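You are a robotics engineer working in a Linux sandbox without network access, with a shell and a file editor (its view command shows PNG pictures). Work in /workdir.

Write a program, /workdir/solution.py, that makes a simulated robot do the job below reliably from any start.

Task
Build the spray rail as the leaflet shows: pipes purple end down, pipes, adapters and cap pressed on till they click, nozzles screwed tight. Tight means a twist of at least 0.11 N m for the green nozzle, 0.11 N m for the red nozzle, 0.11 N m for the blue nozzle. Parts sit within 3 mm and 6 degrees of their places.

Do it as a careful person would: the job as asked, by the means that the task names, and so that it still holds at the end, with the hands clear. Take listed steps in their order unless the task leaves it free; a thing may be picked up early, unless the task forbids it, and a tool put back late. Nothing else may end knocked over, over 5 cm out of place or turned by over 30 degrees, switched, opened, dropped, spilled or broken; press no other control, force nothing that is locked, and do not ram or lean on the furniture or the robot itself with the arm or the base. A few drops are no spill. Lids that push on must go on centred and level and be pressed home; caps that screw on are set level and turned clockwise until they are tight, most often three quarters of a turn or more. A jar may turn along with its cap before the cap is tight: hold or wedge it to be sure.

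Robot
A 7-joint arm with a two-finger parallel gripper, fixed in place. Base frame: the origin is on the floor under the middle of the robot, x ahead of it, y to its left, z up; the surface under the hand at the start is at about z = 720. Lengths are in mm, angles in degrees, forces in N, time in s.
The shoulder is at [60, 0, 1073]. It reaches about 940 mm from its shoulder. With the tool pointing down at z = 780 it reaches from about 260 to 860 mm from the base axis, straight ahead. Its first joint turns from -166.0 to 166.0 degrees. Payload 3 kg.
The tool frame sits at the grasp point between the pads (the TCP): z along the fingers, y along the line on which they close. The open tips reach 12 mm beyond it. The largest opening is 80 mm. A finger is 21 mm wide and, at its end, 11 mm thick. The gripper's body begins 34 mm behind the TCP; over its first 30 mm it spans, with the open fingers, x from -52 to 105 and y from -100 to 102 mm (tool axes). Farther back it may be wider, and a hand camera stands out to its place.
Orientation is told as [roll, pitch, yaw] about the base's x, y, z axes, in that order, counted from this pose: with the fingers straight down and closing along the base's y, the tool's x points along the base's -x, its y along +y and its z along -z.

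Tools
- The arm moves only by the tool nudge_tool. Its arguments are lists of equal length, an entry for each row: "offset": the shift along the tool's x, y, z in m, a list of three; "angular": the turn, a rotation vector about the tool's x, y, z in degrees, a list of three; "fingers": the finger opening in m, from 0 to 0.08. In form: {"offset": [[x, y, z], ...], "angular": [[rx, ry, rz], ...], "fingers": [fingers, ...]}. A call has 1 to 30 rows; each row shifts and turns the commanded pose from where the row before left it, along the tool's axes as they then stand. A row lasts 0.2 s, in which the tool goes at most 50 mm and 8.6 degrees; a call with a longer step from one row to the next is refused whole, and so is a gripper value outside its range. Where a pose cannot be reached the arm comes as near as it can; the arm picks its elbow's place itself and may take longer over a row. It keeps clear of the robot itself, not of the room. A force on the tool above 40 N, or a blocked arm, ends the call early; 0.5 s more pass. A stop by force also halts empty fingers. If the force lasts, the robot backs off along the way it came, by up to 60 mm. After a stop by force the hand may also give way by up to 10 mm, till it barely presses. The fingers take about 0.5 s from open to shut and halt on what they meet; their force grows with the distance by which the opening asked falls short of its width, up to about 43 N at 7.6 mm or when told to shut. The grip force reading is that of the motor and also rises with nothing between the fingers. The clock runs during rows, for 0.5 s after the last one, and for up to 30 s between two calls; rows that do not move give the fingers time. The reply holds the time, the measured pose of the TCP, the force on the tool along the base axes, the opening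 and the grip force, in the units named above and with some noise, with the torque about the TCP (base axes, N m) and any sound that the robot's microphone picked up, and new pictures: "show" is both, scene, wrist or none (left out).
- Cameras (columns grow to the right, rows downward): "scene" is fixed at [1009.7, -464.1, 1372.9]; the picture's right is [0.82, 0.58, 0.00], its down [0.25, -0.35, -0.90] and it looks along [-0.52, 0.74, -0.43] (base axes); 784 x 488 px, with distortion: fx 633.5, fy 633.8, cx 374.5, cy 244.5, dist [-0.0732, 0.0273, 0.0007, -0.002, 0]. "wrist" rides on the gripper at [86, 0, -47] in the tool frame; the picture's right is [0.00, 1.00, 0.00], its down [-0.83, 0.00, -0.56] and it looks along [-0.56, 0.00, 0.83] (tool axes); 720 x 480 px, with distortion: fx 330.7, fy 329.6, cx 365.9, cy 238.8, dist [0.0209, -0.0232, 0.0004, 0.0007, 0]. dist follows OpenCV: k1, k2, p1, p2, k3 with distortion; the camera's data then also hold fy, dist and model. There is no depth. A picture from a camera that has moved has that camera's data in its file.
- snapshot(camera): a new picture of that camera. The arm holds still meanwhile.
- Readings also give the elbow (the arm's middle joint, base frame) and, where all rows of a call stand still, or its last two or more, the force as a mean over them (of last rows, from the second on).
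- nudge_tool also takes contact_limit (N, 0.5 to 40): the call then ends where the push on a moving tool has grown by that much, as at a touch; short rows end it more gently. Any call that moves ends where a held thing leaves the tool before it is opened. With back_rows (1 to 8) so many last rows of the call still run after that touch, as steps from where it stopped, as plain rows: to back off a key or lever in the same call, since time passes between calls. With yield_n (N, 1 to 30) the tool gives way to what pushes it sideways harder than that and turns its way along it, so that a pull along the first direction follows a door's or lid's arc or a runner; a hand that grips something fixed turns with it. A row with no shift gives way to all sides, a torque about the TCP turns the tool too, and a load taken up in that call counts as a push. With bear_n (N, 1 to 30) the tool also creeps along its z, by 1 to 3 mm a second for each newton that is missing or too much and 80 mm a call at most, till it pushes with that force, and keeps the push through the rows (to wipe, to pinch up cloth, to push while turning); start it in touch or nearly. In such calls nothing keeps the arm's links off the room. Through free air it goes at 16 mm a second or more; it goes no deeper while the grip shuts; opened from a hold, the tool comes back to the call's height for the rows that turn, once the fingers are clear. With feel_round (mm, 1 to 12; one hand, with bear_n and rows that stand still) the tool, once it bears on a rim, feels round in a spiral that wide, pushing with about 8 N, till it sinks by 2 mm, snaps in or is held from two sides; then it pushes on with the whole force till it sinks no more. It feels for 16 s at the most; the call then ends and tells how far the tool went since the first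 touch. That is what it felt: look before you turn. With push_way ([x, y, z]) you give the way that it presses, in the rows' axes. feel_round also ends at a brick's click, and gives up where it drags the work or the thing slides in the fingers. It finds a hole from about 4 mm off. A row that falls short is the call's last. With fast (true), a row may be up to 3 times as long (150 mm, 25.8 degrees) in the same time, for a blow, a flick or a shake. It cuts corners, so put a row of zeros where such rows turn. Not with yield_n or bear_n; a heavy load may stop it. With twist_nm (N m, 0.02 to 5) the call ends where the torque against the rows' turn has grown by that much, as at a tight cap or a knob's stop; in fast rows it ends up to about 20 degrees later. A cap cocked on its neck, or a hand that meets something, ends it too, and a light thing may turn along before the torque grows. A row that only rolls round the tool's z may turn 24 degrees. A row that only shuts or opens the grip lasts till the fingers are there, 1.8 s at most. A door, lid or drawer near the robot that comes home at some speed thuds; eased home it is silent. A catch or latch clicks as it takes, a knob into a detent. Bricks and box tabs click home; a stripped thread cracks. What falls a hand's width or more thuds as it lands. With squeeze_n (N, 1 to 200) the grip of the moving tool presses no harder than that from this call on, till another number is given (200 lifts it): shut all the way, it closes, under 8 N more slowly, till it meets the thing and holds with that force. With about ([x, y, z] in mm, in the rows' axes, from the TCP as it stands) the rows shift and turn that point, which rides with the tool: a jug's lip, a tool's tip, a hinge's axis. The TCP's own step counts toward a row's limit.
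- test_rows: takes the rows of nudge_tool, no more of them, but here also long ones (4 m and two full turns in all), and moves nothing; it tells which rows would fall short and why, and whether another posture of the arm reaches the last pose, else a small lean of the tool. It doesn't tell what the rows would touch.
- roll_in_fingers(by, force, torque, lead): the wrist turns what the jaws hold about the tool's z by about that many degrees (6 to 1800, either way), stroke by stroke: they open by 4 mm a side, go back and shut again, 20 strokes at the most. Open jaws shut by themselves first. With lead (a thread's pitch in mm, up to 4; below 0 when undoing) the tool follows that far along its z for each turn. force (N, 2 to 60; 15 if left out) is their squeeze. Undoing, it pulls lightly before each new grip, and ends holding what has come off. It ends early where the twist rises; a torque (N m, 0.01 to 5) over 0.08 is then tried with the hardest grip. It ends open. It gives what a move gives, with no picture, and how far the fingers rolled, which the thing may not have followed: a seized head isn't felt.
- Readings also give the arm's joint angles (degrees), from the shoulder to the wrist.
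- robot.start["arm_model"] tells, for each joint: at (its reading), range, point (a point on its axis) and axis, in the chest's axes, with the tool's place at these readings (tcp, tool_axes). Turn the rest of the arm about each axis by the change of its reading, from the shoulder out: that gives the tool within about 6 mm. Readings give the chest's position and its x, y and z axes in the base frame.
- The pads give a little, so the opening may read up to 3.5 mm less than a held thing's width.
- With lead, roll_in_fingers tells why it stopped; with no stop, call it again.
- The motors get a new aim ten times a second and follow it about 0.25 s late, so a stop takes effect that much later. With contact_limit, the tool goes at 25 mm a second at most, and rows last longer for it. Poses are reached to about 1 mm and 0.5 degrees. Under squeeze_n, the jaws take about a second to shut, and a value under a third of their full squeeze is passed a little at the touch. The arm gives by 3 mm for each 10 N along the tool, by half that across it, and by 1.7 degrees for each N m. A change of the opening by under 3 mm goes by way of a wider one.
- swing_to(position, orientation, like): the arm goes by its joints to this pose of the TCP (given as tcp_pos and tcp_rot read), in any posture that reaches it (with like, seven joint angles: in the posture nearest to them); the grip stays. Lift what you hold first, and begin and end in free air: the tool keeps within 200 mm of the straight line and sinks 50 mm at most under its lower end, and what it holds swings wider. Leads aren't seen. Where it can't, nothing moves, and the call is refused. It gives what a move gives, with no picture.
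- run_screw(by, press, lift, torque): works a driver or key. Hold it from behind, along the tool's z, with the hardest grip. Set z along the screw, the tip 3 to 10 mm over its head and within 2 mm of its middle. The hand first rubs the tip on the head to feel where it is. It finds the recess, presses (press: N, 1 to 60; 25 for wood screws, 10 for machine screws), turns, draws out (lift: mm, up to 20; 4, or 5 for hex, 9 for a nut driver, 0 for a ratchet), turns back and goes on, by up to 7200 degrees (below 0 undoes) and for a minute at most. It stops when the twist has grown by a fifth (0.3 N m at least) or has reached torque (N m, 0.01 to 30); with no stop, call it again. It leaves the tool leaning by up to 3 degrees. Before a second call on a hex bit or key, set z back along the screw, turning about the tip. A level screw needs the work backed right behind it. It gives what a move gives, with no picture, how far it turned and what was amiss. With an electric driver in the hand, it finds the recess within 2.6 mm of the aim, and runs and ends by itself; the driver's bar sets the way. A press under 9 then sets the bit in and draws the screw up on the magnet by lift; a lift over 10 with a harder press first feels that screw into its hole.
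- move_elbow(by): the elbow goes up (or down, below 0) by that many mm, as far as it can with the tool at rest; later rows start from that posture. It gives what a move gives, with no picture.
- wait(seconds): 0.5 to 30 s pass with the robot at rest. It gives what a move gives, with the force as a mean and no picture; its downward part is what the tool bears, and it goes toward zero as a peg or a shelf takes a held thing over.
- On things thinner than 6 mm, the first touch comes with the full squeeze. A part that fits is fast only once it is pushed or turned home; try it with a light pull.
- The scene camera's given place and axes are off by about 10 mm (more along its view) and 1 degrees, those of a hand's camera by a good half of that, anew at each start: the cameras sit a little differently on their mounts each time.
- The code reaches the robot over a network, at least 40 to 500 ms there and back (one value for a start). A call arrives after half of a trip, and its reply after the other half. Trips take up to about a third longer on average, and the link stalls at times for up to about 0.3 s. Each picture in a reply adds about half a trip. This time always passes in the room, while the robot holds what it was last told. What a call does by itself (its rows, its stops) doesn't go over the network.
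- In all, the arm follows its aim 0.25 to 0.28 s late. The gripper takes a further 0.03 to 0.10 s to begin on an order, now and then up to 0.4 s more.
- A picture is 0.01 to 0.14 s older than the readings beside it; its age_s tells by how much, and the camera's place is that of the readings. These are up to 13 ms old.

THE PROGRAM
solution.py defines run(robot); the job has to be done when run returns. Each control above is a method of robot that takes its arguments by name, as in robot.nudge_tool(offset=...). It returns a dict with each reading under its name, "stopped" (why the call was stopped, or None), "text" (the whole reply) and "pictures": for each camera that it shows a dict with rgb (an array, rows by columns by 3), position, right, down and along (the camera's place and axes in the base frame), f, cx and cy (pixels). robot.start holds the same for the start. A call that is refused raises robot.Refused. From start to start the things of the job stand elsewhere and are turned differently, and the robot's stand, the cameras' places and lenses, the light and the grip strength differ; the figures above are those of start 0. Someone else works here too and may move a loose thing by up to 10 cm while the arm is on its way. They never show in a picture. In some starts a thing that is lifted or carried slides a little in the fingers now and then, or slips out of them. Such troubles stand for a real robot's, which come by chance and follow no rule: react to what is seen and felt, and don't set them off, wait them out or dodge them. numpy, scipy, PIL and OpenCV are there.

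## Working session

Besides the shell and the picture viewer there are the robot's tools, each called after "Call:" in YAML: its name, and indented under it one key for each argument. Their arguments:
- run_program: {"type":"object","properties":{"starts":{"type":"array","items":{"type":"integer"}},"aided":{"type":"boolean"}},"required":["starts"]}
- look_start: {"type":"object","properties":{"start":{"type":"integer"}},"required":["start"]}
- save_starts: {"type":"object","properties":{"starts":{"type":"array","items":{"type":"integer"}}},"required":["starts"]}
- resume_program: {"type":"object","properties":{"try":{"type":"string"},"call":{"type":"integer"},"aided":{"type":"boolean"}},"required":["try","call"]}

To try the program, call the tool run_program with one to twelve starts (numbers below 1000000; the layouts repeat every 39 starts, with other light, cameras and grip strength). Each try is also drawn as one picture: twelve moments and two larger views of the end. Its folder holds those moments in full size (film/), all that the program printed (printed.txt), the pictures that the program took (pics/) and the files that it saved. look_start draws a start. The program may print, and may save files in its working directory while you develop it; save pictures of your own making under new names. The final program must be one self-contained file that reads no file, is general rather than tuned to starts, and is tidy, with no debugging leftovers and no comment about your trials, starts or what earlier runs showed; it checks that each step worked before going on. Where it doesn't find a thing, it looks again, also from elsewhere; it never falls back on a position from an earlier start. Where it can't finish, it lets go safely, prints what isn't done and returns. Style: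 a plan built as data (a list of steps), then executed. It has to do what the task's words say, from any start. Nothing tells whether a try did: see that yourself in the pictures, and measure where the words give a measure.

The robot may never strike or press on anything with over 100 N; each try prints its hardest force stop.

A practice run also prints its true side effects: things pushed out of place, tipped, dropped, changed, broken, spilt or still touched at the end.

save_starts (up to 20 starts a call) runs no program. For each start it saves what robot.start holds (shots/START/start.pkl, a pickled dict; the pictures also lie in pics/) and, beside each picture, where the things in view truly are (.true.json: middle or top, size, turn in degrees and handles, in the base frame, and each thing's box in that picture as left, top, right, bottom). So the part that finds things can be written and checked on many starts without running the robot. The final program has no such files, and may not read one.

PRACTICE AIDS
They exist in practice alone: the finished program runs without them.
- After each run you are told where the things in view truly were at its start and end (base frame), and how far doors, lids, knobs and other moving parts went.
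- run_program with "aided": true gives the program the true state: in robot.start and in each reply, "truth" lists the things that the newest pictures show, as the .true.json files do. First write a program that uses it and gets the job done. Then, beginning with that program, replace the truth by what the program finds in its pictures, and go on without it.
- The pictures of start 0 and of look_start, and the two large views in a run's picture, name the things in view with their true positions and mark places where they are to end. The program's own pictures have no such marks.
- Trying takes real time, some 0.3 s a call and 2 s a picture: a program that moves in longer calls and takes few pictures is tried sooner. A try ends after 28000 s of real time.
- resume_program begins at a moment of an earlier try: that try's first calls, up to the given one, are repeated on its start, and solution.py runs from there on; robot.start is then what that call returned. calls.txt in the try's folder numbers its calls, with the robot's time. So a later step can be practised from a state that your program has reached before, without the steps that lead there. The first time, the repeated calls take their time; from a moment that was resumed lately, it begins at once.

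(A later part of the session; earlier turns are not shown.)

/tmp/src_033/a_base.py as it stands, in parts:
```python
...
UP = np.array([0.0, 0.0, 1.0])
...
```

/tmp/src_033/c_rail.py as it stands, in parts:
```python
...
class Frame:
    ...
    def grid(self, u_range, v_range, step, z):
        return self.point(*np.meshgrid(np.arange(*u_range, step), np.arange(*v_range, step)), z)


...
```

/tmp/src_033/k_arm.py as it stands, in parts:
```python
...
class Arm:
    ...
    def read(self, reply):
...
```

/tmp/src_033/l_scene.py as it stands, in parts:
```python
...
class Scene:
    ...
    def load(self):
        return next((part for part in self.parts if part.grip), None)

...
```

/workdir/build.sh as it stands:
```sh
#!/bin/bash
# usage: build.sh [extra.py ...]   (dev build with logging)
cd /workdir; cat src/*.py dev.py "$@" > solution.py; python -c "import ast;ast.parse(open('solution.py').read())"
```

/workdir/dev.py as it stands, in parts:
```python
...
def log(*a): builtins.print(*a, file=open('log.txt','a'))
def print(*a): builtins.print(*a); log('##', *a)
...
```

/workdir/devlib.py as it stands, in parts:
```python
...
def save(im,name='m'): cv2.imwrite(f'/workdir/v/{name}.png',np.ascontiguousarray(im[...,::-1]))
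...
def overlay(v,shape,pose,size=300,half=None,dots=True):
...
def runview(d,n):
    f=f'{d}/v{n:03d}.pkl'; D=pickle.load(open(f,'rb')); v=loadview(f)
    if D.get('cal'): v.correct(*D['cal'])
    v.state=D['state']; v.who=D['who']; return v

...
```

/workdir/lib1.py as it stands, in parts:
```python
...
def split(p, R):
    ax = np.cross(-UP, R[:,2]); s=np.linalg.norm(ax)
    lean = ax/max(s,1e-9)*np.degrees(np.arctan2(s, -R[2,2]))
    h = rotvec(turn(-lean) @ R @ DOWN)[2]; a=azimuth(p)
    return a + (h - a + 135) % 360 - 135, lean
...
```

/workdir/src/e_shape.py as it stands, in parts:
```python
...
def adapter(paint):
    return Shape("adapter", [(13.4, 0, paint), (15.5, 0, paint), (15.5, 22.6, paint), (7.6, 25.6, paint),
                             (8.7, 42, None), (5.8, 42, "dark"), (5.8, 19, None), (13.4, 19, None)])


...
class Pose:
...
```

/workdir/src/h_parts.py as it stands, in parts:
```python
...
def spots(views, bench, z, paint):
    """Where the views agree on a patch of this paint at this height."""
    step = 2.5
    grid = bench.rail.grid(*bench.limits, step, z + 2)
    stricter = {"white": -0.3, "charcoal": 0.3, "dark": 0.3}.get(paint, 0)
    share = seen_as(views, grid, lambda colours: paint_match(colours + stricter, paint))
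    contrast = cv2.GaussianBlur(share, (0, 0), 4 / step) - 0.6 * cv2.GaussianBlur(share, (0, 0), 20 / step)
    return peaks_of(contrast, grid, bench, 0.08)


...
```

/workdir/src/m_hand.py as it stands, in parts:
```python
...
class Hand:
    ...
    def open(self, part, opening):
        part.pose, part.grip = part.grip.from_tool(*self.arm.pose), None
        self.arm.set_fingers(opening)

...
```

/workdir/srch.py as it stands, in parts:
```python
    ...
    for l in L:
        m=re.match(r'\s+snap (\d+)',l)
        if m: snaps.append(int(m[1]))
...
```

```bash
cd /workdir; ./build.sh; grep -n "##\|SEARCH\|  >\|STEP\|heard" runs/034_start62/log.txt | head -60 | cut -c1-200; cat sl
```

```text
35:   SEARCH cpu 45 missing []
78:== STEP short riser call 56 real 23:06:44
106:c80 t186.1 bear<press<fit [488.1, 592.7, 840.5] [0.2, 0.2, 100.2] F [-5.3, -5.8, 11.3] Mz -0.05 gap 25.4 J [48, 49, 8, 79, -8, 52, -42] ['heard: snap']
114:== STEP long riser call 86 real 23:07:27
139:c109 t221.9 bear<press<fit [424.5, 657.3, 891.6] [0.1, -15.2, 109.7] F [-2.6, -3.2, 12.2] Mz 0.02 gap 25.6 J [44, 45, 19, 84, -1, 43, -52] ['heard: snap']
147:== STEP stub pipe call 115 real 23:07:57
173:c137 t263.2 bear<press<fit [615.0, 466.4, 819.0] [0.0, 0.3, 80.2] F [-5.8, -2.2, 10.9] Mz 0.0 gap 25.5 J [37, 50, 4, 81, -4, 50, -38] ['heard: snap']
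181:== STEP medium riser call 143 real 23:08:33
208:c166 t300.9 bear<offer<press [551.4, 529.2, 867.7] [0.1, 0.0, 90.0] F [0.2, 0.8, 0.3] Mz -0.03 gap 25.3 J [42, 44, 7, 83, -6, 53, -40] ['heard: snap']
217:== STEP purple adapter call 173 real 23:09:06
243:c195 t342.3 bear<press<fit [488.6, 592.1, 856.0] [-0.3, 0.0, 110.1] F [-3.0, -6.1, 19.5] Mz 0.01 gap 31.6 J [45, 48, 12, 80, -11, 53, -50] ['heard: snap']
252:== STEP black adapter call 202 real 23:09:40
270:c224 t392.2 move_freely<go_over<go_to [418.4, 661.2, 966.9] [1.0, -8.7, 100.1] F [-0.6, -0.4, 0.5] Mz -0.01 gap 42.1 J [47, 40, 18, 78, -6, 57, -37] ['heard: thud']
272:## DROPPED black adapter [419.3, 661.2, 967.0] [-142.   -1.]
273:## black adapter: the arm was stopped on its way (the held thing left the tool)
289:   SEARCH cpu 30 missing ['black adapter']
320:   SEARCH cpu 45 missing []
321:     > black adapter 0.32 [87.4, 683.0, 735.5] tilt 90 light -1.23
378:## black adapter: it did not go in
380:## black adapter: there is no place to put it down
401:## black adapter: it did not click
402:c341 t632.2 lift<free_hand<recover [423.4, 657.2, 941.5] [0.4, -1.6, 110.1] F [0.2, -0.5, -0.1] Mz 0.01 gap 31.2 J [56, 44, 6, 72, -3, 63, -48] ['heard: pop']
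405:c345 t638.0 move_freely<go_to<hover [266.3, 498.8, 778.2] [0.1, 0.2, 110.0] F [-0.5, 0.3, -0.6] Mz 0.03 gap 31.2 J [60, 30, 6, 128, -8, 23, -37] ['heard: thud']
425:   SEARCH cpu 2 missing []
426:     > black adapter 0.37 [269.7, 491.7, 741.0] tilt 0 light -1.15
470:## black adapter: it is not to be seen in its place
485:   SEARCH cpu 27 missing ['black adapter']
516:   SEARCH cpu 20 missing ['black adapter']
547:   SEARCH cpu 15 missing ['black adapter']
565:   SEARCH cpu 39 missing ['black adapter']
596:   SEARCH cpu 17 missing ['black adapter']
627:   SEARCH cpu 17 missing ['black adapter']
628:## black adapter: it is nowhere in view
640:   SEARCH cpu 39 missing ['black adapter']
671:   SEARCH cpu 24 missing []
672:     > black adapter 0.23 [390.0, 599.9, 741.0] tilt 0 light -0.80
720:## black adapter: it is not to be seen in its place
736:   SEARCH cpu 29 missing ['black adapter']
767:   SEARCH cpu 18 missing ['black adapter']
798:   SEARCH cpu 15 missing ['black adapter']
816:   SEARCH cpu 54 missing ['black adapter']
847:   SEARCH cpu 19 missing ['black adapter']
878:   SEARCH cpu 14 missing []
879:     > black adapter 0.21 [440.1, 1252.4, 735.5] tilt 90 light -0.61
893:   SEARCH cpu 29 missing ['black adapter']
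924:   SEARCH cpu 24 missing []
925:     > black adapter 0.22 [440.1, 1255.9, 735.5] tilt 90 light -0.63
926:## black adapter: the hand has no room for it
941:   SEARCH cpu 29 missing ['black adapter']
972:   SEARCH cpu 15 missing ['black adapter']
1003:   SEARCH cpu 13 missing ['black adapter']
1004:## black adapter: the hand has no room for it
1016:   SEARCH cpu 30 missing ['black adapter']
1047:   SEARCH cpu 16 missing ['black adapter']
1078:   SEARCH cpu 18 missing ['black adapter']
1096:   SEARCH cpu 48 missing ['black adapter']
1127:   SEARCH cpu 19 missing ['black adapter']
1158:   SEARCH cpu 18 missing ['black adapter']
1159:## black adapter: it is nowhere in view
1171:   SEARCH cpu 38 missing ['black adapter']
#!/bin/bash
# short log
grep -v "^c" /workdir/runs/$1/log.txt | grep -v "snap \|CHECK True\|^       " | cut -c1-${2:-210}
```

View /workdir/runs/034_start62/film.png

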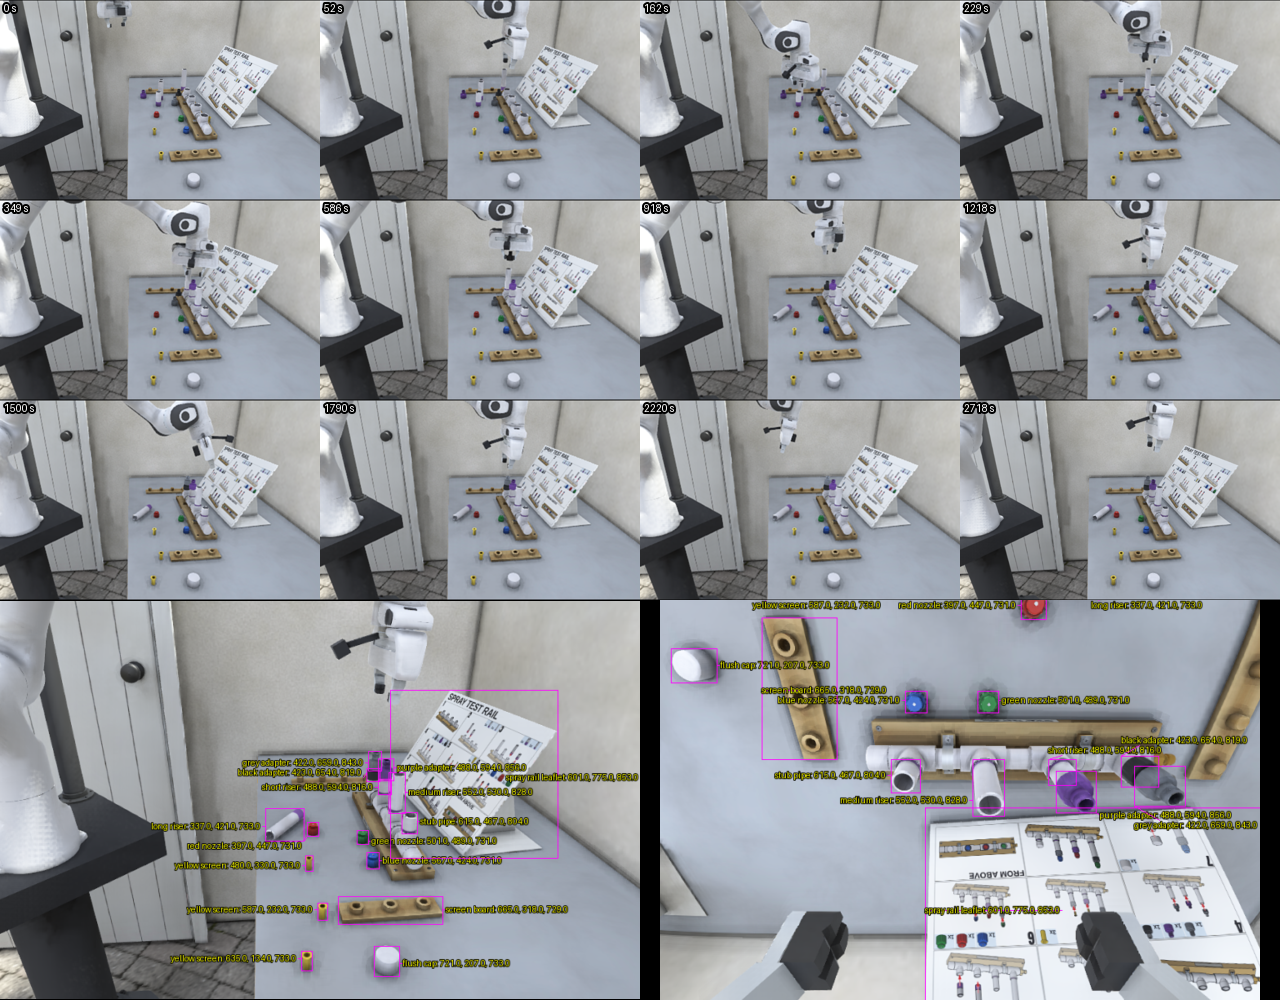

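```bash
cd /workdir; sed -n 322,410p runs/034_start62/log.txt | grep -v "snap \|picture<" | cut -c1-260
```

```text
   PLAN black adapter cpu 1.5 None
   PLAN black adapter cpu 8.0 cost 109.8 grip [-20.1, 0.0, 17.9] slant 70 easing 15 pick h113 lean 20 open 49 place h110 lean 55 open 49
c276 t536.9 move_freely<go_over<take [88.4, 679.4, 856.5] [0.2, -20.1, 113.1] F [-0.1, 1.5, 0.2] Mz 0.0 gap 79.2 J [69, 35, 19, 111, -1, 18, -29] 
   CHECK True ada 0.22
c279 t540.2 move_freely<take<restage [87.6, 676.0, 800.4] [0.2, -19.9, 111.9] F [0.1, 0.3, -0.2] Mz -0.01 gap 49.6 J [71, 42, 16, 110, -3, 12, -28] 
   CHECK True ada 0.23
c282 t544.1 move_freely<settle<feel_way [86.3, 673.6, 767.0] [-0.3, -19.9, 113.6] F [-0.6, 0.1, 0.4] Mz -0.02 gap 49.6 J [71, 46, 16, 109, -4, 9, -29] 
c283 t546.0 move_freely<settle<feel_way [86.6, 672.6, 744.7] [-0.2, -19.9, 113.5] F [0.7, 0.6, 0.9] Mz 0.0 gap 49.6 J [72, 49, 15, 107, -4, 8, -29] 
c284 t547.0 set_fingers<shut_on<close_in [87.3, 672.8, 745.1] [0.3, -20.1, 113.4] F [0.3, -0.7, -0.4] Mz 0.03 gap 30.8 J [71, 49, 16, 107, -4, 8, -30] 
   GRIP black adapter [-20.1, 0.0, 17.6] [93.9, -0.0, -34.4] TRUE [87.0, 684.0, 736.0] tilt 110 err [-1.3, -7.6, -0.5]
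c285 t548.8 lift<restage<fetch [87.2, 671.6, 770.8] [0.3, -20.1, 113.4] F [0.7, 0.2, 1.0] Mz -0.01 gap 30.8 J [70, 45, 17, 109, -4, 10, -29] 
c286 t550.4 move_freely<go_over<go_to [87.4, 671.3, 845.1] [0.3, -20.1, 113.4] F [-0.2, 0.3, -1.0] Mz 0.02 gap 30.8 J [69, 36, 18, 113, 0, 16, -31] 
c287 t553.8 move_freely<go_over<go_to [265.5, 503.6, 845.7] [-0.3, 55.4, 109.6] F [-0.3, 0.5, -0.4] Mz -0.01 gap 30.8 J [83, 46, -6, 87, -23, 96, -25] 
c288 t555.2 move_freely<go_to<hover [266.8, 503.6, 785.9] [-0.4, 55.3, 110.0] F [-0.1, 0.9, 0.6] Mz 0.04 gap 30.8 J [82, 53, -5, 85, -23, 92, -23] 
   HELD black adapter [-20.1, -0.0, 17.5] [93.9, -0.0, -34.4] ada 0.19 ada 0.18 ada 0.21 ada 0.23 TRUE [269.0, 497.0, 773.0] tilt 35 err [0.6, -1.2, 6.9]
c291 t558.3 move_freely<set_down<restage [264.9, 503.4, 767.5] [0.4, 55.4, 110.2] F [-0.4, 0.6, -0.6] Mz -0.01 gap 30.8 J [82, 56, -5, 83, -22, 91, -23] 
c292 t560.1 set_down<restage<fetch [265.1, 504.8, 759.9] [0.4, 55.4, 110.2] F [-0.7, 0.2, 0.4] Mz -0.01 gap 30.8 J [81, 57, -5, 82, -22, 91, -23] ["stopped in row 6: the force on the tool changed by as much as was asked; the commanded pose now lies on the row'
c293 t561.1 set_fingers<open<let_go [265.1, 504.8, 759.9] [0.4, 55.4, 110.2] F [0.1, -1.4, -0.4] Mz 0.02 gap 49.0 J [81, 57, -5, 82, -22, 91, -23] 
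c294 t562.9 move_freely<let_go<set_down [266.1, 503.4, 815.7] [0.4, 55.4, 110.2] F [-0.6, -1.5, -0.3] Mz 0.01 gap 49.0 J [81, 50, -5, 86, -23, 94, -24] 
   CHECK True ada 0.18 noz 0.48 scr 0.60
   PLAN black adapter cpu 1.1 cost 7.6 grip [0.0, 0.0, 20.0] slant 0 easing 0 pick h110 lean 0 open 49 place h110 lean 0 open 49
c299 t566.7 move_freely<go_over<take [266.5, 503.4, 830.1] [0.4, 55.3, 110.2] F [0.6, -0.6, 0.7] Mz 0.02 gap 49.0 J [81, 48, -5, 86, -23, 95, -24] 
c300 t569.0 move_freely<go_over<take [265.4, 501.7, 850.5] [-0.4, -0.3, 109.8] F [1.0, -0.9, -0.1] Mz -0.03 gap 49.0 J [62, 20, 6, 129, -4, 31, -39] 
   CHECK True ada 0.26 ada 0.41
c303 t572.1 move_freely<take<fetch [265.7, 503.9, 795.0] [0.3, 0.0, 110.4] F [-0.4, 0.0, 0.1] Mz 0.0 gap 49.0 J [64, 28, 4, 127, -4, 25, -40] 
   CHECK True ada 0.20 ada 0.41
c306 t576.1 move_freely<settle<feel_way [266.1, 503.4, 761.7] [-0.2, -0.1, 109.8] F [-0.3, 0.0, 0.0] Mz 0.03 gap 49.0 J [64, 32, 3, 126, -5, 21, -39] 
c307 t577.9 move_freely<settle<feel_way [265.3, 502.5, 740.1] [-0.2, -0.1, 109.8] F [-0.5, 0.9, 0.0] Mz 0.01 gap 49.0 J [64, 36, 3, 125, -5, 19, -38] 
c308 t578.9 set_fingers<shut_on<close_in [265.0, 502.4, 739.9] [-0.1, 0.5, 109.9] F [0.4, -0.6, 0.4] Mz 0.0 gap 31.3 J [65, 36, 3, 125, -6, 20, -38] 
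   GRIP black adapter [-0.7, 0.0, 19.9] [0.9, -0.0, -100.0] TRUE [261.0, 515.0, 741.0] tilt 0 err [3.8, -12.1, -0.0]
c309 t580.7 lift<fetch<offer [265.9, 503.2, 765.3] [-0.1, 0.5, 109.9] F [0.8, 0.0, 0.0] Mz 0.01 gap 31.3 J [64, 32, 3, 126, -5, 22, -38] 
c310 t582.3 move_freely<go_over<go_to [265.8, 502.2, 845.3] [0.0, 0.5, 109.8] F [0.2, -0.4, -1.8] Mz 0.01 gap 31.3 J [62, 21, 5, 129, -4, 31, -39] 
c311 t584.5 move_freely<go_over<go_to [425.4, 656.0, 961.9] [-0.1, 0.0, 110.0] F [0.4, 0.0, -0.7] Mz 0.0 gap 31.3 J [58, 44, 4, 70, -3, 67, -48] 
   HELD black adapter [-4.2, 0.0, 10.9] [19.1, 0.0, -98.2] ada 0.11 ada 0.14 ada 0.22 ada 0.26 TRUE [420.0, 668.0, 963.0] tilt 0 err [5.0, -11.8, 8.5]
   MATE [424.8, 657.1, 884.8] moved [0.2, -0.1] pip 0.56
c314 t587.7 move_freely<settle<offer [425.9, 655.4, 923.2] [0.1, 11.2, 110.1] F [-0.3, -1.6, 4.5] Mz 0.03 gap 31.3 J [63, 53, 0, 57, -9, 77, -45] 
c315 t588.5 move_freely<settle<offer [425.6, 655.4, 923.0] [0.0, 11.1, 110.1] F [0.4, -0.7, 9.4] Mz 0.0 gap 31.3 J [63, 53, 0, 58, -9, 77, -45] 
c316 t589.3 move_freely<settle<offer [425.5, 656.1, 922.1] [-0.1, 11.0, 110.1] F [-0.2, -0.6, 12.9] Mz 0.03 gap 31.4 J [63, 53, 0, 58, -9, 77, -45] 
c317 t590.1 move_freely<settle<offer [425.0, 656.2, 921.0] [-0.3, 10.8, 110.1] F [0.5, 2.8, 14.2] Mz 0.04 gap 31.4 J [63, 53, 0, 58, -9, 76, -44] 
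c318 t590.9 move_freely<settle<offer [425.1, 656.0, 919.7] [-0.3, 10.9, 109.7] F [-0.7, 1.1, 15.5] Mz 0.08 gap 31.3 J [63, 53, 0, 59, -9, 76, -44] 
c319 t593.5 bear<offer<press [425.5, 653.8, 919.6] [-0.1, 11.3, 109.7] F [2.2, 2.1, 5.9] Mz 0.02 gap 31.3 J [63, 53, 0, 59, -9, 76, -44] 
c320 t599.5 bear<offer<press [425.7, 652.6, 918.0] [-0.4, 10.7, 109.8] F [0.5, 0.8, 1.1] Mz -0.01 gap 31.3 J [62, 52, 1, 61, -9, 75, -44] ['the tool went since the first touch: [0.4, -1.2, -1.7]', 'stopped in row 3: it sank and bears again, or is held from two
## black adapter: it did not go in
c321 t601.3 lift<free_hand<recover [426.0, 652.6, 944.4] [-0.4, 10.7, 109.7] F [-0.3, 0.0, 1.1] Mz -0.04 gap 31.3 J [62, 50, 1, 59, -9, 78, -44] 
## black adapter: there is no place to put it down
c322 t605.9 free_hand<recover<persist [426.1, 652.5, 918.6] [-0.3, 10.7, 109.8] F [-0.4, 0.7, -0.7] Mz 0.02 gap 31.3 J [62, 52, 1, 60, -9, 75, -44] ["stopped in row 7: the force on the tool changed by as much as was asked; the commanded pose now lies on the ro
c323 t607.2 set_fingers<free_hand<recover [426.1, 652.6, 919.8] [-0.3, 10.7, 109.8] F [0.1, 0.5, 0.1] Mz 0.0 gap 43.1 J [62, 52, 1, 60, -9, 75, -44] 
c324 t609.0 free_hand<recover<persist [425.1, 652.2, 957.1] [-0.3, 10.7, 109.8] F [1.2, 0.4, -0.3] Mz 0.0 gap 43.1 J [62, 50, 1, 58, -9, 79, -45] 
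   ABOVE black adapter 19.3 ada 0.23 TRUE [421.0, 667.0, 917.0] tilt 26 err [3.8, -9.9, -11.2]
   PLAN black adapter cpu 1.4 cost 7.5 grip [0.0, 0.0, 20.0] slant 0 easing 0 pick h110 lean 0 open 49 place h110 lean 0 open 49
c329 t613.2 move_freely<go_over<go_to [424.2, 657.5, 964.6] [-0.2, 0.2, 110.0] F [-0.6, 0.0, 0.5] Mz -0.06 gap 49.1 J [58, 44, 5, 69, -4, 67, -47] 
c330 t614.8 move_freely<settle<feel_way [425.3, 656.8, 946.2] [0.4, -0.2, 109.9] F [0.2, -0.8, -0.1] Mz 0.02 gap 49.1 J [57, 45, 5, 70, -4, 65, -47] 
c331 t616.6 move_freely<settle<feel_way [425.0, 656.4, 923.6] [-0.3, 0.1, 109.9] F [0.6, 0.2, -0.2] Mz 0.02 gap 49.1 J [58, 46, 5, 72, -4, 62, -47] 
c332 t617.6 set_fingers<shut_on<close_in [425.1, 656.4, 923.8] [-0.2, 0.1, 110.0] F [0.3, -1.3, -0.5] Mz 0.03 gap 31.4 J [58, 46, 5, 72, -4, 62, -47] 
   GRIP black adapter [-0.8, 0.0, 19.7] [0.2, -0.0, -100.0] TRUE [421.0, 667.0, 917.0] tilt 26 err [3.8, -9.9, 8.1]
c333 t619.4 bear<press<fit [425.1, 657.2, 922.9] [-0.4, -0.2, 110.1] F [-1.5, 0.2, 12.1] Mz 0.07 gap 31.4 J [58, 46, 5, 72, -4, 62, -47] 
c334 t621.2 bear<press<fit [424.8, 657.7, 921.8] [-0.5, -0.5, 110.1] F [-2.2, -3.5, 19.4] Mz 0.08 gap 31.4 J [57, 46, 5, 72, -4, 62, -47] 
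c335 t623.0 bear<press<fit [424.4, 657.9, 918.2] [-0.6, -0.8, 110.1] F [-3.9, -1.8, 24.7] Mz 0.1 gap 31.6 J [57, 46, 5, 72, -4, 61, -47] 
c336 t624.8 bear<press<fit [424.1, 658.2, 917.4] [-0.7, -0.9, 110.1] F [-4.2, -1.1, 28.9] Mz 0.02 gap 31.3 J [57, 46, 5, 73, -4, 60, -47] 
c337 t626.2 bear<ramp_push<ease_off [424.0, 657.9, 917.5] [-0.5, -1.2, 110.1] F [-0.5, 2.0, 21.1] Mz -0.02 gap 31.2 J [57, 46, 6, 73, -4, 60, -47] 
c338 t627.6 bear<ramp_push<ease_off [423.9, 657.7, 917.6] [-0.5, -1.5, 110.1] F [1.5, 2.6, 15.2] Mz 0.01 gap 31.2 J [57, 46, 6, 74, -4, 60, -48] 
c339 t629.0 bear<ramp_push<ease_off [424.2, 657.8, 917.8] [0.2, -1.8, 110.1] F [2.0, 1.4, 7.8] Mz 0.03 gap 31.2 J [56, 46, 6, 73, -3, 60, -48] 
c340 t630.4 bear<ramp_push<ease_off [424.1, 657.7, 917.7] [0.1, -2.1, 110.1] F [1.1, 1.3, 2.3] Mz 0.01 gap 31.3 J [56, 46, 6, 74, -3, 60, -48] 
## black adapter: it did not click
c341 t632.2 lift<free_hand<recover [423.4, 657.2, 941.5] [0.4, -1.6, 110.1] F [0.2, -0.5, -0.1] Mz 0.01 gap 31.2 J [56, 44, 6, 72, -3, 63, -48] ['heard: pop']
c343 t633.5 move_freely<go_over<go_to [423.1, 656.9, 950.0] [0.4, -1.6, 110.1] F [-0.4, 0.3, -0.9] Mz 0.01 gap 31.2 J [56, 44, 6, 72, -3, 64, -48] 
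c344 t635.6 move_freely<go_over<go_to [268.3, 501.0, 951.5] [-0.3, -0.1, 110.0] F [-0.3, -0.4, -1.3] Mz -0.01 gap 31.2 J [57, 8, 10, 128, -2, 44, -41] 
c345 t638.0 move_freely<go_to<hover [266.3, 498.8, 778.2] [0.1, 0.2, 110.0] F [-0.5, 0.3, -0.6] Mz 0.03 gap 31.2 J [60, 30, 6, 128, -8, 23, -37] ['heard: thud']
   HELD black adapter [-0.8, 0.0, 10.8] [0.2, 0.0, -100.0] ada 0.06 ada 0.11 ada 0.13 ada 0.03 TRUE [262.0, 510.0, 775.0] tilt 33 err [4.0, -10.6, 13.4]
c348 t641.0 move_freely<set_down<put_aside [267.4, 499.9, 750.3] [-0.2, 0.1, 110.0] F [-0.5, -0.2, 0.1] Mz -0.02 gap 31.2 J [61, 34, 5, 126, -10, 20, -36] 
c349 t642.2 set_down<put_aside<free_hand [267.5, 499.8, 749.3] [-0.2, 0.2, 110.0] F [0.2, -0.5, 0.6] Mz -0.03 gap 31.2 J [61, 34, 5, 126, -10, 20, -36] ["stopped in row 3: the force on the tool changed by as much as was asked; the commanded pose now lies on th
```

```bash
cd /workdir; ./sl 034_start57 170 | grep -A22 "DROPPED red" | head -40; ./sl 034_start59 170 | grep -A42 "DROPPED grey"
```

```text
## DROPPED red nozzle [600.6, 199.1, 949.9] [363. -50.]
## red nozzle: the arm was stopped on its way (the held thing left the tool)
   SEARCH cpu 14 missing ['red nozzle']
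   SEARCH cpu 24 missing []
     > red nozzle 0.24 [668.1, 214.5, 731.7] tilt 90 light -0.86
   PLAN red nozzle cpu 1.4 None
   PLAN red nozzle cpu 17.7 cost 104.6 grip [-10.2, 0.0, 17.4] slant 60 easing 9 pick h190 lean 30 open 41 place h-20 lean 51 open 41
   GRIP red nozzle [-10.4, -0.0, 16.8] [86.5, 0.0, -50.2] TRUE [664.0, 214.0, 733.0] tilt 109 err [4.1, 0.4, -1.3]
   HELD red nozzle [-27.3, -0.0, 16.5] [98.5, -0.0, -17.3] noz 0.09 noz 0.11 noz 0.07 noz 0.17 TRUE [593.0, 248.0, 767.0] tilt 170 err [4.8, -2.4, -10.1]
   SEARCH cpu 0 missing []
     > red nozzle 0.38 [572.8, 253.9, 731.7] tilt 180 light -0.72
   CHECK False noz 0.00
   PLAN red nozzle cpu 0.0 None
   PLAN red nozzle cpu 3.5 None
   SEARCH cpu 1 missing []
     > red nozzle 0.35 [572.2, 254.5, 731.7] tilt 180 light -0.70
## red nozzle: the hand has no room for it
   PLAN red nozzle cpu 0.0 None
   PLAN red nozzle cpu 3.4 None
   SEARCH cpu 0 missing []
     > red nozzle 0.36 [572.0, 254.5, 731.7] tilt 180 light -0.70
## red nozzle: the hand has no room for it
   PLAN red nozzle cpu 0.0 None
## DROPPED grey adapter [339.4, 531.8, 981.8] [45.  0.]
## grey adapter: the arm was stopped on its way (the held thing left the tool)
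   ABOVE grey adapter None ada 0.04 TRUE [339.0, 643.0, 736.0] tilt 110 err [0.3, -111.7, 144.8]
   SEARCH cpu 19 missing ['grey adapter']
   SEARCH cpu 14 missing ['grey adapter']
   SEARCH cpu 14 missing ['grey adapter']
   ABOVE grey adapter None ada 0.02 TRUE [339.0, 643.0, 736.0] tilt 110 err [0.3, -111.7, 144.8]
   ABOVE grey adapter None ada 0.03 TRUE [339.0, 643.0, 736.0] tilt 110 err [0.3, -111.7, 144.8]
   SEARCH cpu 24 missing []
     > grey adapter 0.33 [-42.4, 683.1, 735.5] tilt 90 light -2.33
   PLAN grey adapter cpu 1.3 None
   PLAN grey adapter cpu 8.3 cost 119.2 grip [-20.1, 0.0, 17.9] slant 70 easing 15 pick h266 lean 20 open 49 place h130 lean 55 open 49
   SEARCH cpu 37 missing ['grey adapter']
   SEARCH cpu 15 missing ['grey adapter']
   SEARCH cpu 16 missing ['grey adapter']
   CHECK False ada 0.02
## grey adapter: something has been moved
   ABOVE grey adapter None ada 0.04 TRUE [339.0, 643.0, 736.0] tilt 110 err [0.3, -111.7, 144.8]
   SEARCH cpu 19 missing ['grey adapter']
   SEARCH cpu 13 missing ['grey adapter']
   SEARCH cpu 13 missing ['grey adapter']
   ABOVE grey adapter None ada 0.02 TRUE [339.0, 643.0, 736.0] tilt 110 err [0.3, -111.7, 144.8]
   ABOVE grey adapter None ada 0.03 TRUE [339.0, 643.0, 736.0] tilt 110 err [0.3, -111.7, 144.8]
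   SEARCH cpu 27 missing []
     > grey adapter 0.34 [-46.1, 683.9, 735.5] tilt 90 light -2.29
   PLAN grey adapter cpu 1.3 None
   PLAN grey adapter cpu 7.5 cost 118.0 grip [-20.1, 0.0, 17.9] slant 70 easing 15 pick h260 lean 20 open 49 place h130 lean 55 open 49
   SEARCH cpu 24 missing ['grey adapter']
   SEARCH cpu 13 missing ['grey adapter']
   SEARCH cpu 14 missing ['grey adapter']
   CHECK False ada 0.02
## grey adapter: something has been moved
   ABOVE grey adapter None ada 0.04 TRUE [339.0, 643.0, 736.0] tilt 110 err [0.3, -111.7, 144.8]
   SEARCH cpu 26 missing ['grey adapter']
   SEARCH cpu 16 missing ['grey adapter']
   SEARCH cpu 10 missing ['grey adapter']
   ABOVE grey adapter None ada 0.02 TRUE [339.0, 643.0, 736.0] tilt 110 err [0.3, -111.7, 144.8]
   ABOVE grey adapter None ada 0.03 TRUE [339.0, 643.0, 736.0] tilt 110 err [0.3, -111.7, 144.8]
   SEARCH cpu 23 missing []
     > grey adapter 0.35 [-43.9, 682.7, 735.5] tilt 90 light -2.14
   PLAN grey adapter cpu 1.4 None
   PLAN grey adapter cpu 7.6 cost 128.0 grip [-20.1, 0.0, 17.9] slant 70 easing 15 pick h85 lean 22 open 49 place h130 lean 55 open 49
   SEARCH cpu 31 missing ['grey adapter']
```

```bash
cd /workdir; cat > t.py <<'E'
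import glob,pickle,collections
res=collections.defaultdict(set)
for d in sorted(glob.glob('/workdir/runs/0[23][0-9]_start*')):
    for f in sorted(glob.glob(d+'/v[0-9]*.pkl')):
        D=pickle.load(open(f,'rb'))
        if 'find' not in D.get('who','') and 'listcomp' not in D.get('who',''): continue
        for t in D['truth'] or []:
            if t.get('tilt',0)>8 and any(k in t['name'] for k in('adapter','nozzle','cap','yellow screen','riser','stub')):
                res[t['name'].split()[-1]].add((t['tilt'],t['centre'][2],d[-11:]))
for k in res: print(k,sorted(res[k]))
E
python t.py
```

```text
riser [(90, 733.0, '/020_start2'), (90, 733.0, '/024_start2'), (90, 733.0, '027_start13'), (90, 733.0, '028_start13'), (90, 733.0, '029_start13'), (90, 733.0, '029_start19'), (90, 733.0, '031_start13'), (90, 733.0, '031_start41'), (90, 733.0, '033_start50'), (90, 733.0, '033_start51'), (90, 733.0, '033_start53'), (90, 733.0, '034_start58'), (90, 733.0, '034_start59'), (90, 733.0, '034_start62')]
cap [(90, 737.0, '034_start61'), (180, 844.0, '/024_start1')]
screen [(84, 727.0, '025_start28'), (84, 727.0, '033_start53'), (84, 727.0, '033_start55'), (84, 727.0, '034_start58')]
pipe [(90, 733.0, '/027_start9'), (90, 733.0, '033_start50'), (90, 733.0, '034_start59'), (90, 733.0, '034_start61')]
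nozzle [(90, 733.0, '033_start53'), (109, 733.0, '034_start57'), (180, 731.0, '033_start54'), (180, 731.0, '034_start57')]
adapter [(110, 736.0, '034_start59'), (110, 736.0, '034_start62')]
```

```bash
cd /workdir; rm -f v/m.png; grep -h "black adapter 0\.\|grey adapter 0\." runs/03[1-4]_start*/log.txt | awk '{print $(NF-9),$(NF-8),$(NF-7),$NF}' | sed 's/^>//' | awk '{k=($0~/black/)?"b":"g"; print k,$NF}' | sort -k1,1 -k2,2g | tr '\n' ' ' | cut -c1-1500; grep -n "grey adapter 0.33" -B8 runs/034_start59/log.txt | grep snap; cat > t.py <<'E'
from why import *
import re
d='/workdir/runs/034_start59'; L=open(d+'/log.txt').read(); i=L.index('grey adapter 0.33'); n=int(re.findall(r'snap (\d+)',L[:i])[-1])
sh=adapter('charcoal'); ims=[]
for k in (n-2,n-1,n):
    v=runview(d,k); ims+=[overlay(v,sh,Pose(np.array([-42.4,683.1,715]),UP),200,half=70,dots=False),overlay(v,sh,Pose(np.array([339,643,715.]),UP),200,half=60,dots=False)]
save(np.vstack([grid(ims,6),cv2.resize(v.rgb,(1200,800))[:500]]))
E
python t.py
```

```text
b -1.40 b -1.38 b -1.36 b -1.35 b -1.35 b -1.34 b -1.33 b -1.32 b -1.32 b -1.32 b -1.32 b -1.31 b -1.31 b -1.30 b -1.30 b -1.30 b -1.30 b -1.30 b -1.29 b -1.29 b -1.28 b -1.28 b -1.28 b -1.27 b -1.27 b -1.25 b -1.25 b -1.24 b -1.24 b -1.23 b -1.23 b -1.21 b -1.15 b -1.15 b -1.06 b -0.80 b -0.63 b -0.61 g -2.33 g -2.29 g -2.14 g -1.02 g -0.98 g -0.85 g -0.83 g -0.82 g -0.81 g -0.81 g -0.81 g -0.81 g -0.80 g -0.79 g -0.79 g -0.79 g -0.78 g -0.78 g -0.78 g -0.78 g -0.78 g -0.77 g -0.77 g -0.77 g -0.76 g -0.75 g -0.74 g -0.74 g -0.74 g -0.74 g -0.73 g -0.71 g -0.70 g -0.70 g -0.70 g -0.69 g -0.65 g -0.65 g -0.59 g -0.40 g -0.38 g -0.30 g -0.2] g -0.2] g -0.2] g -0.2] 
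677-   snap 109
680-   snap 110
683-   snap 111
```

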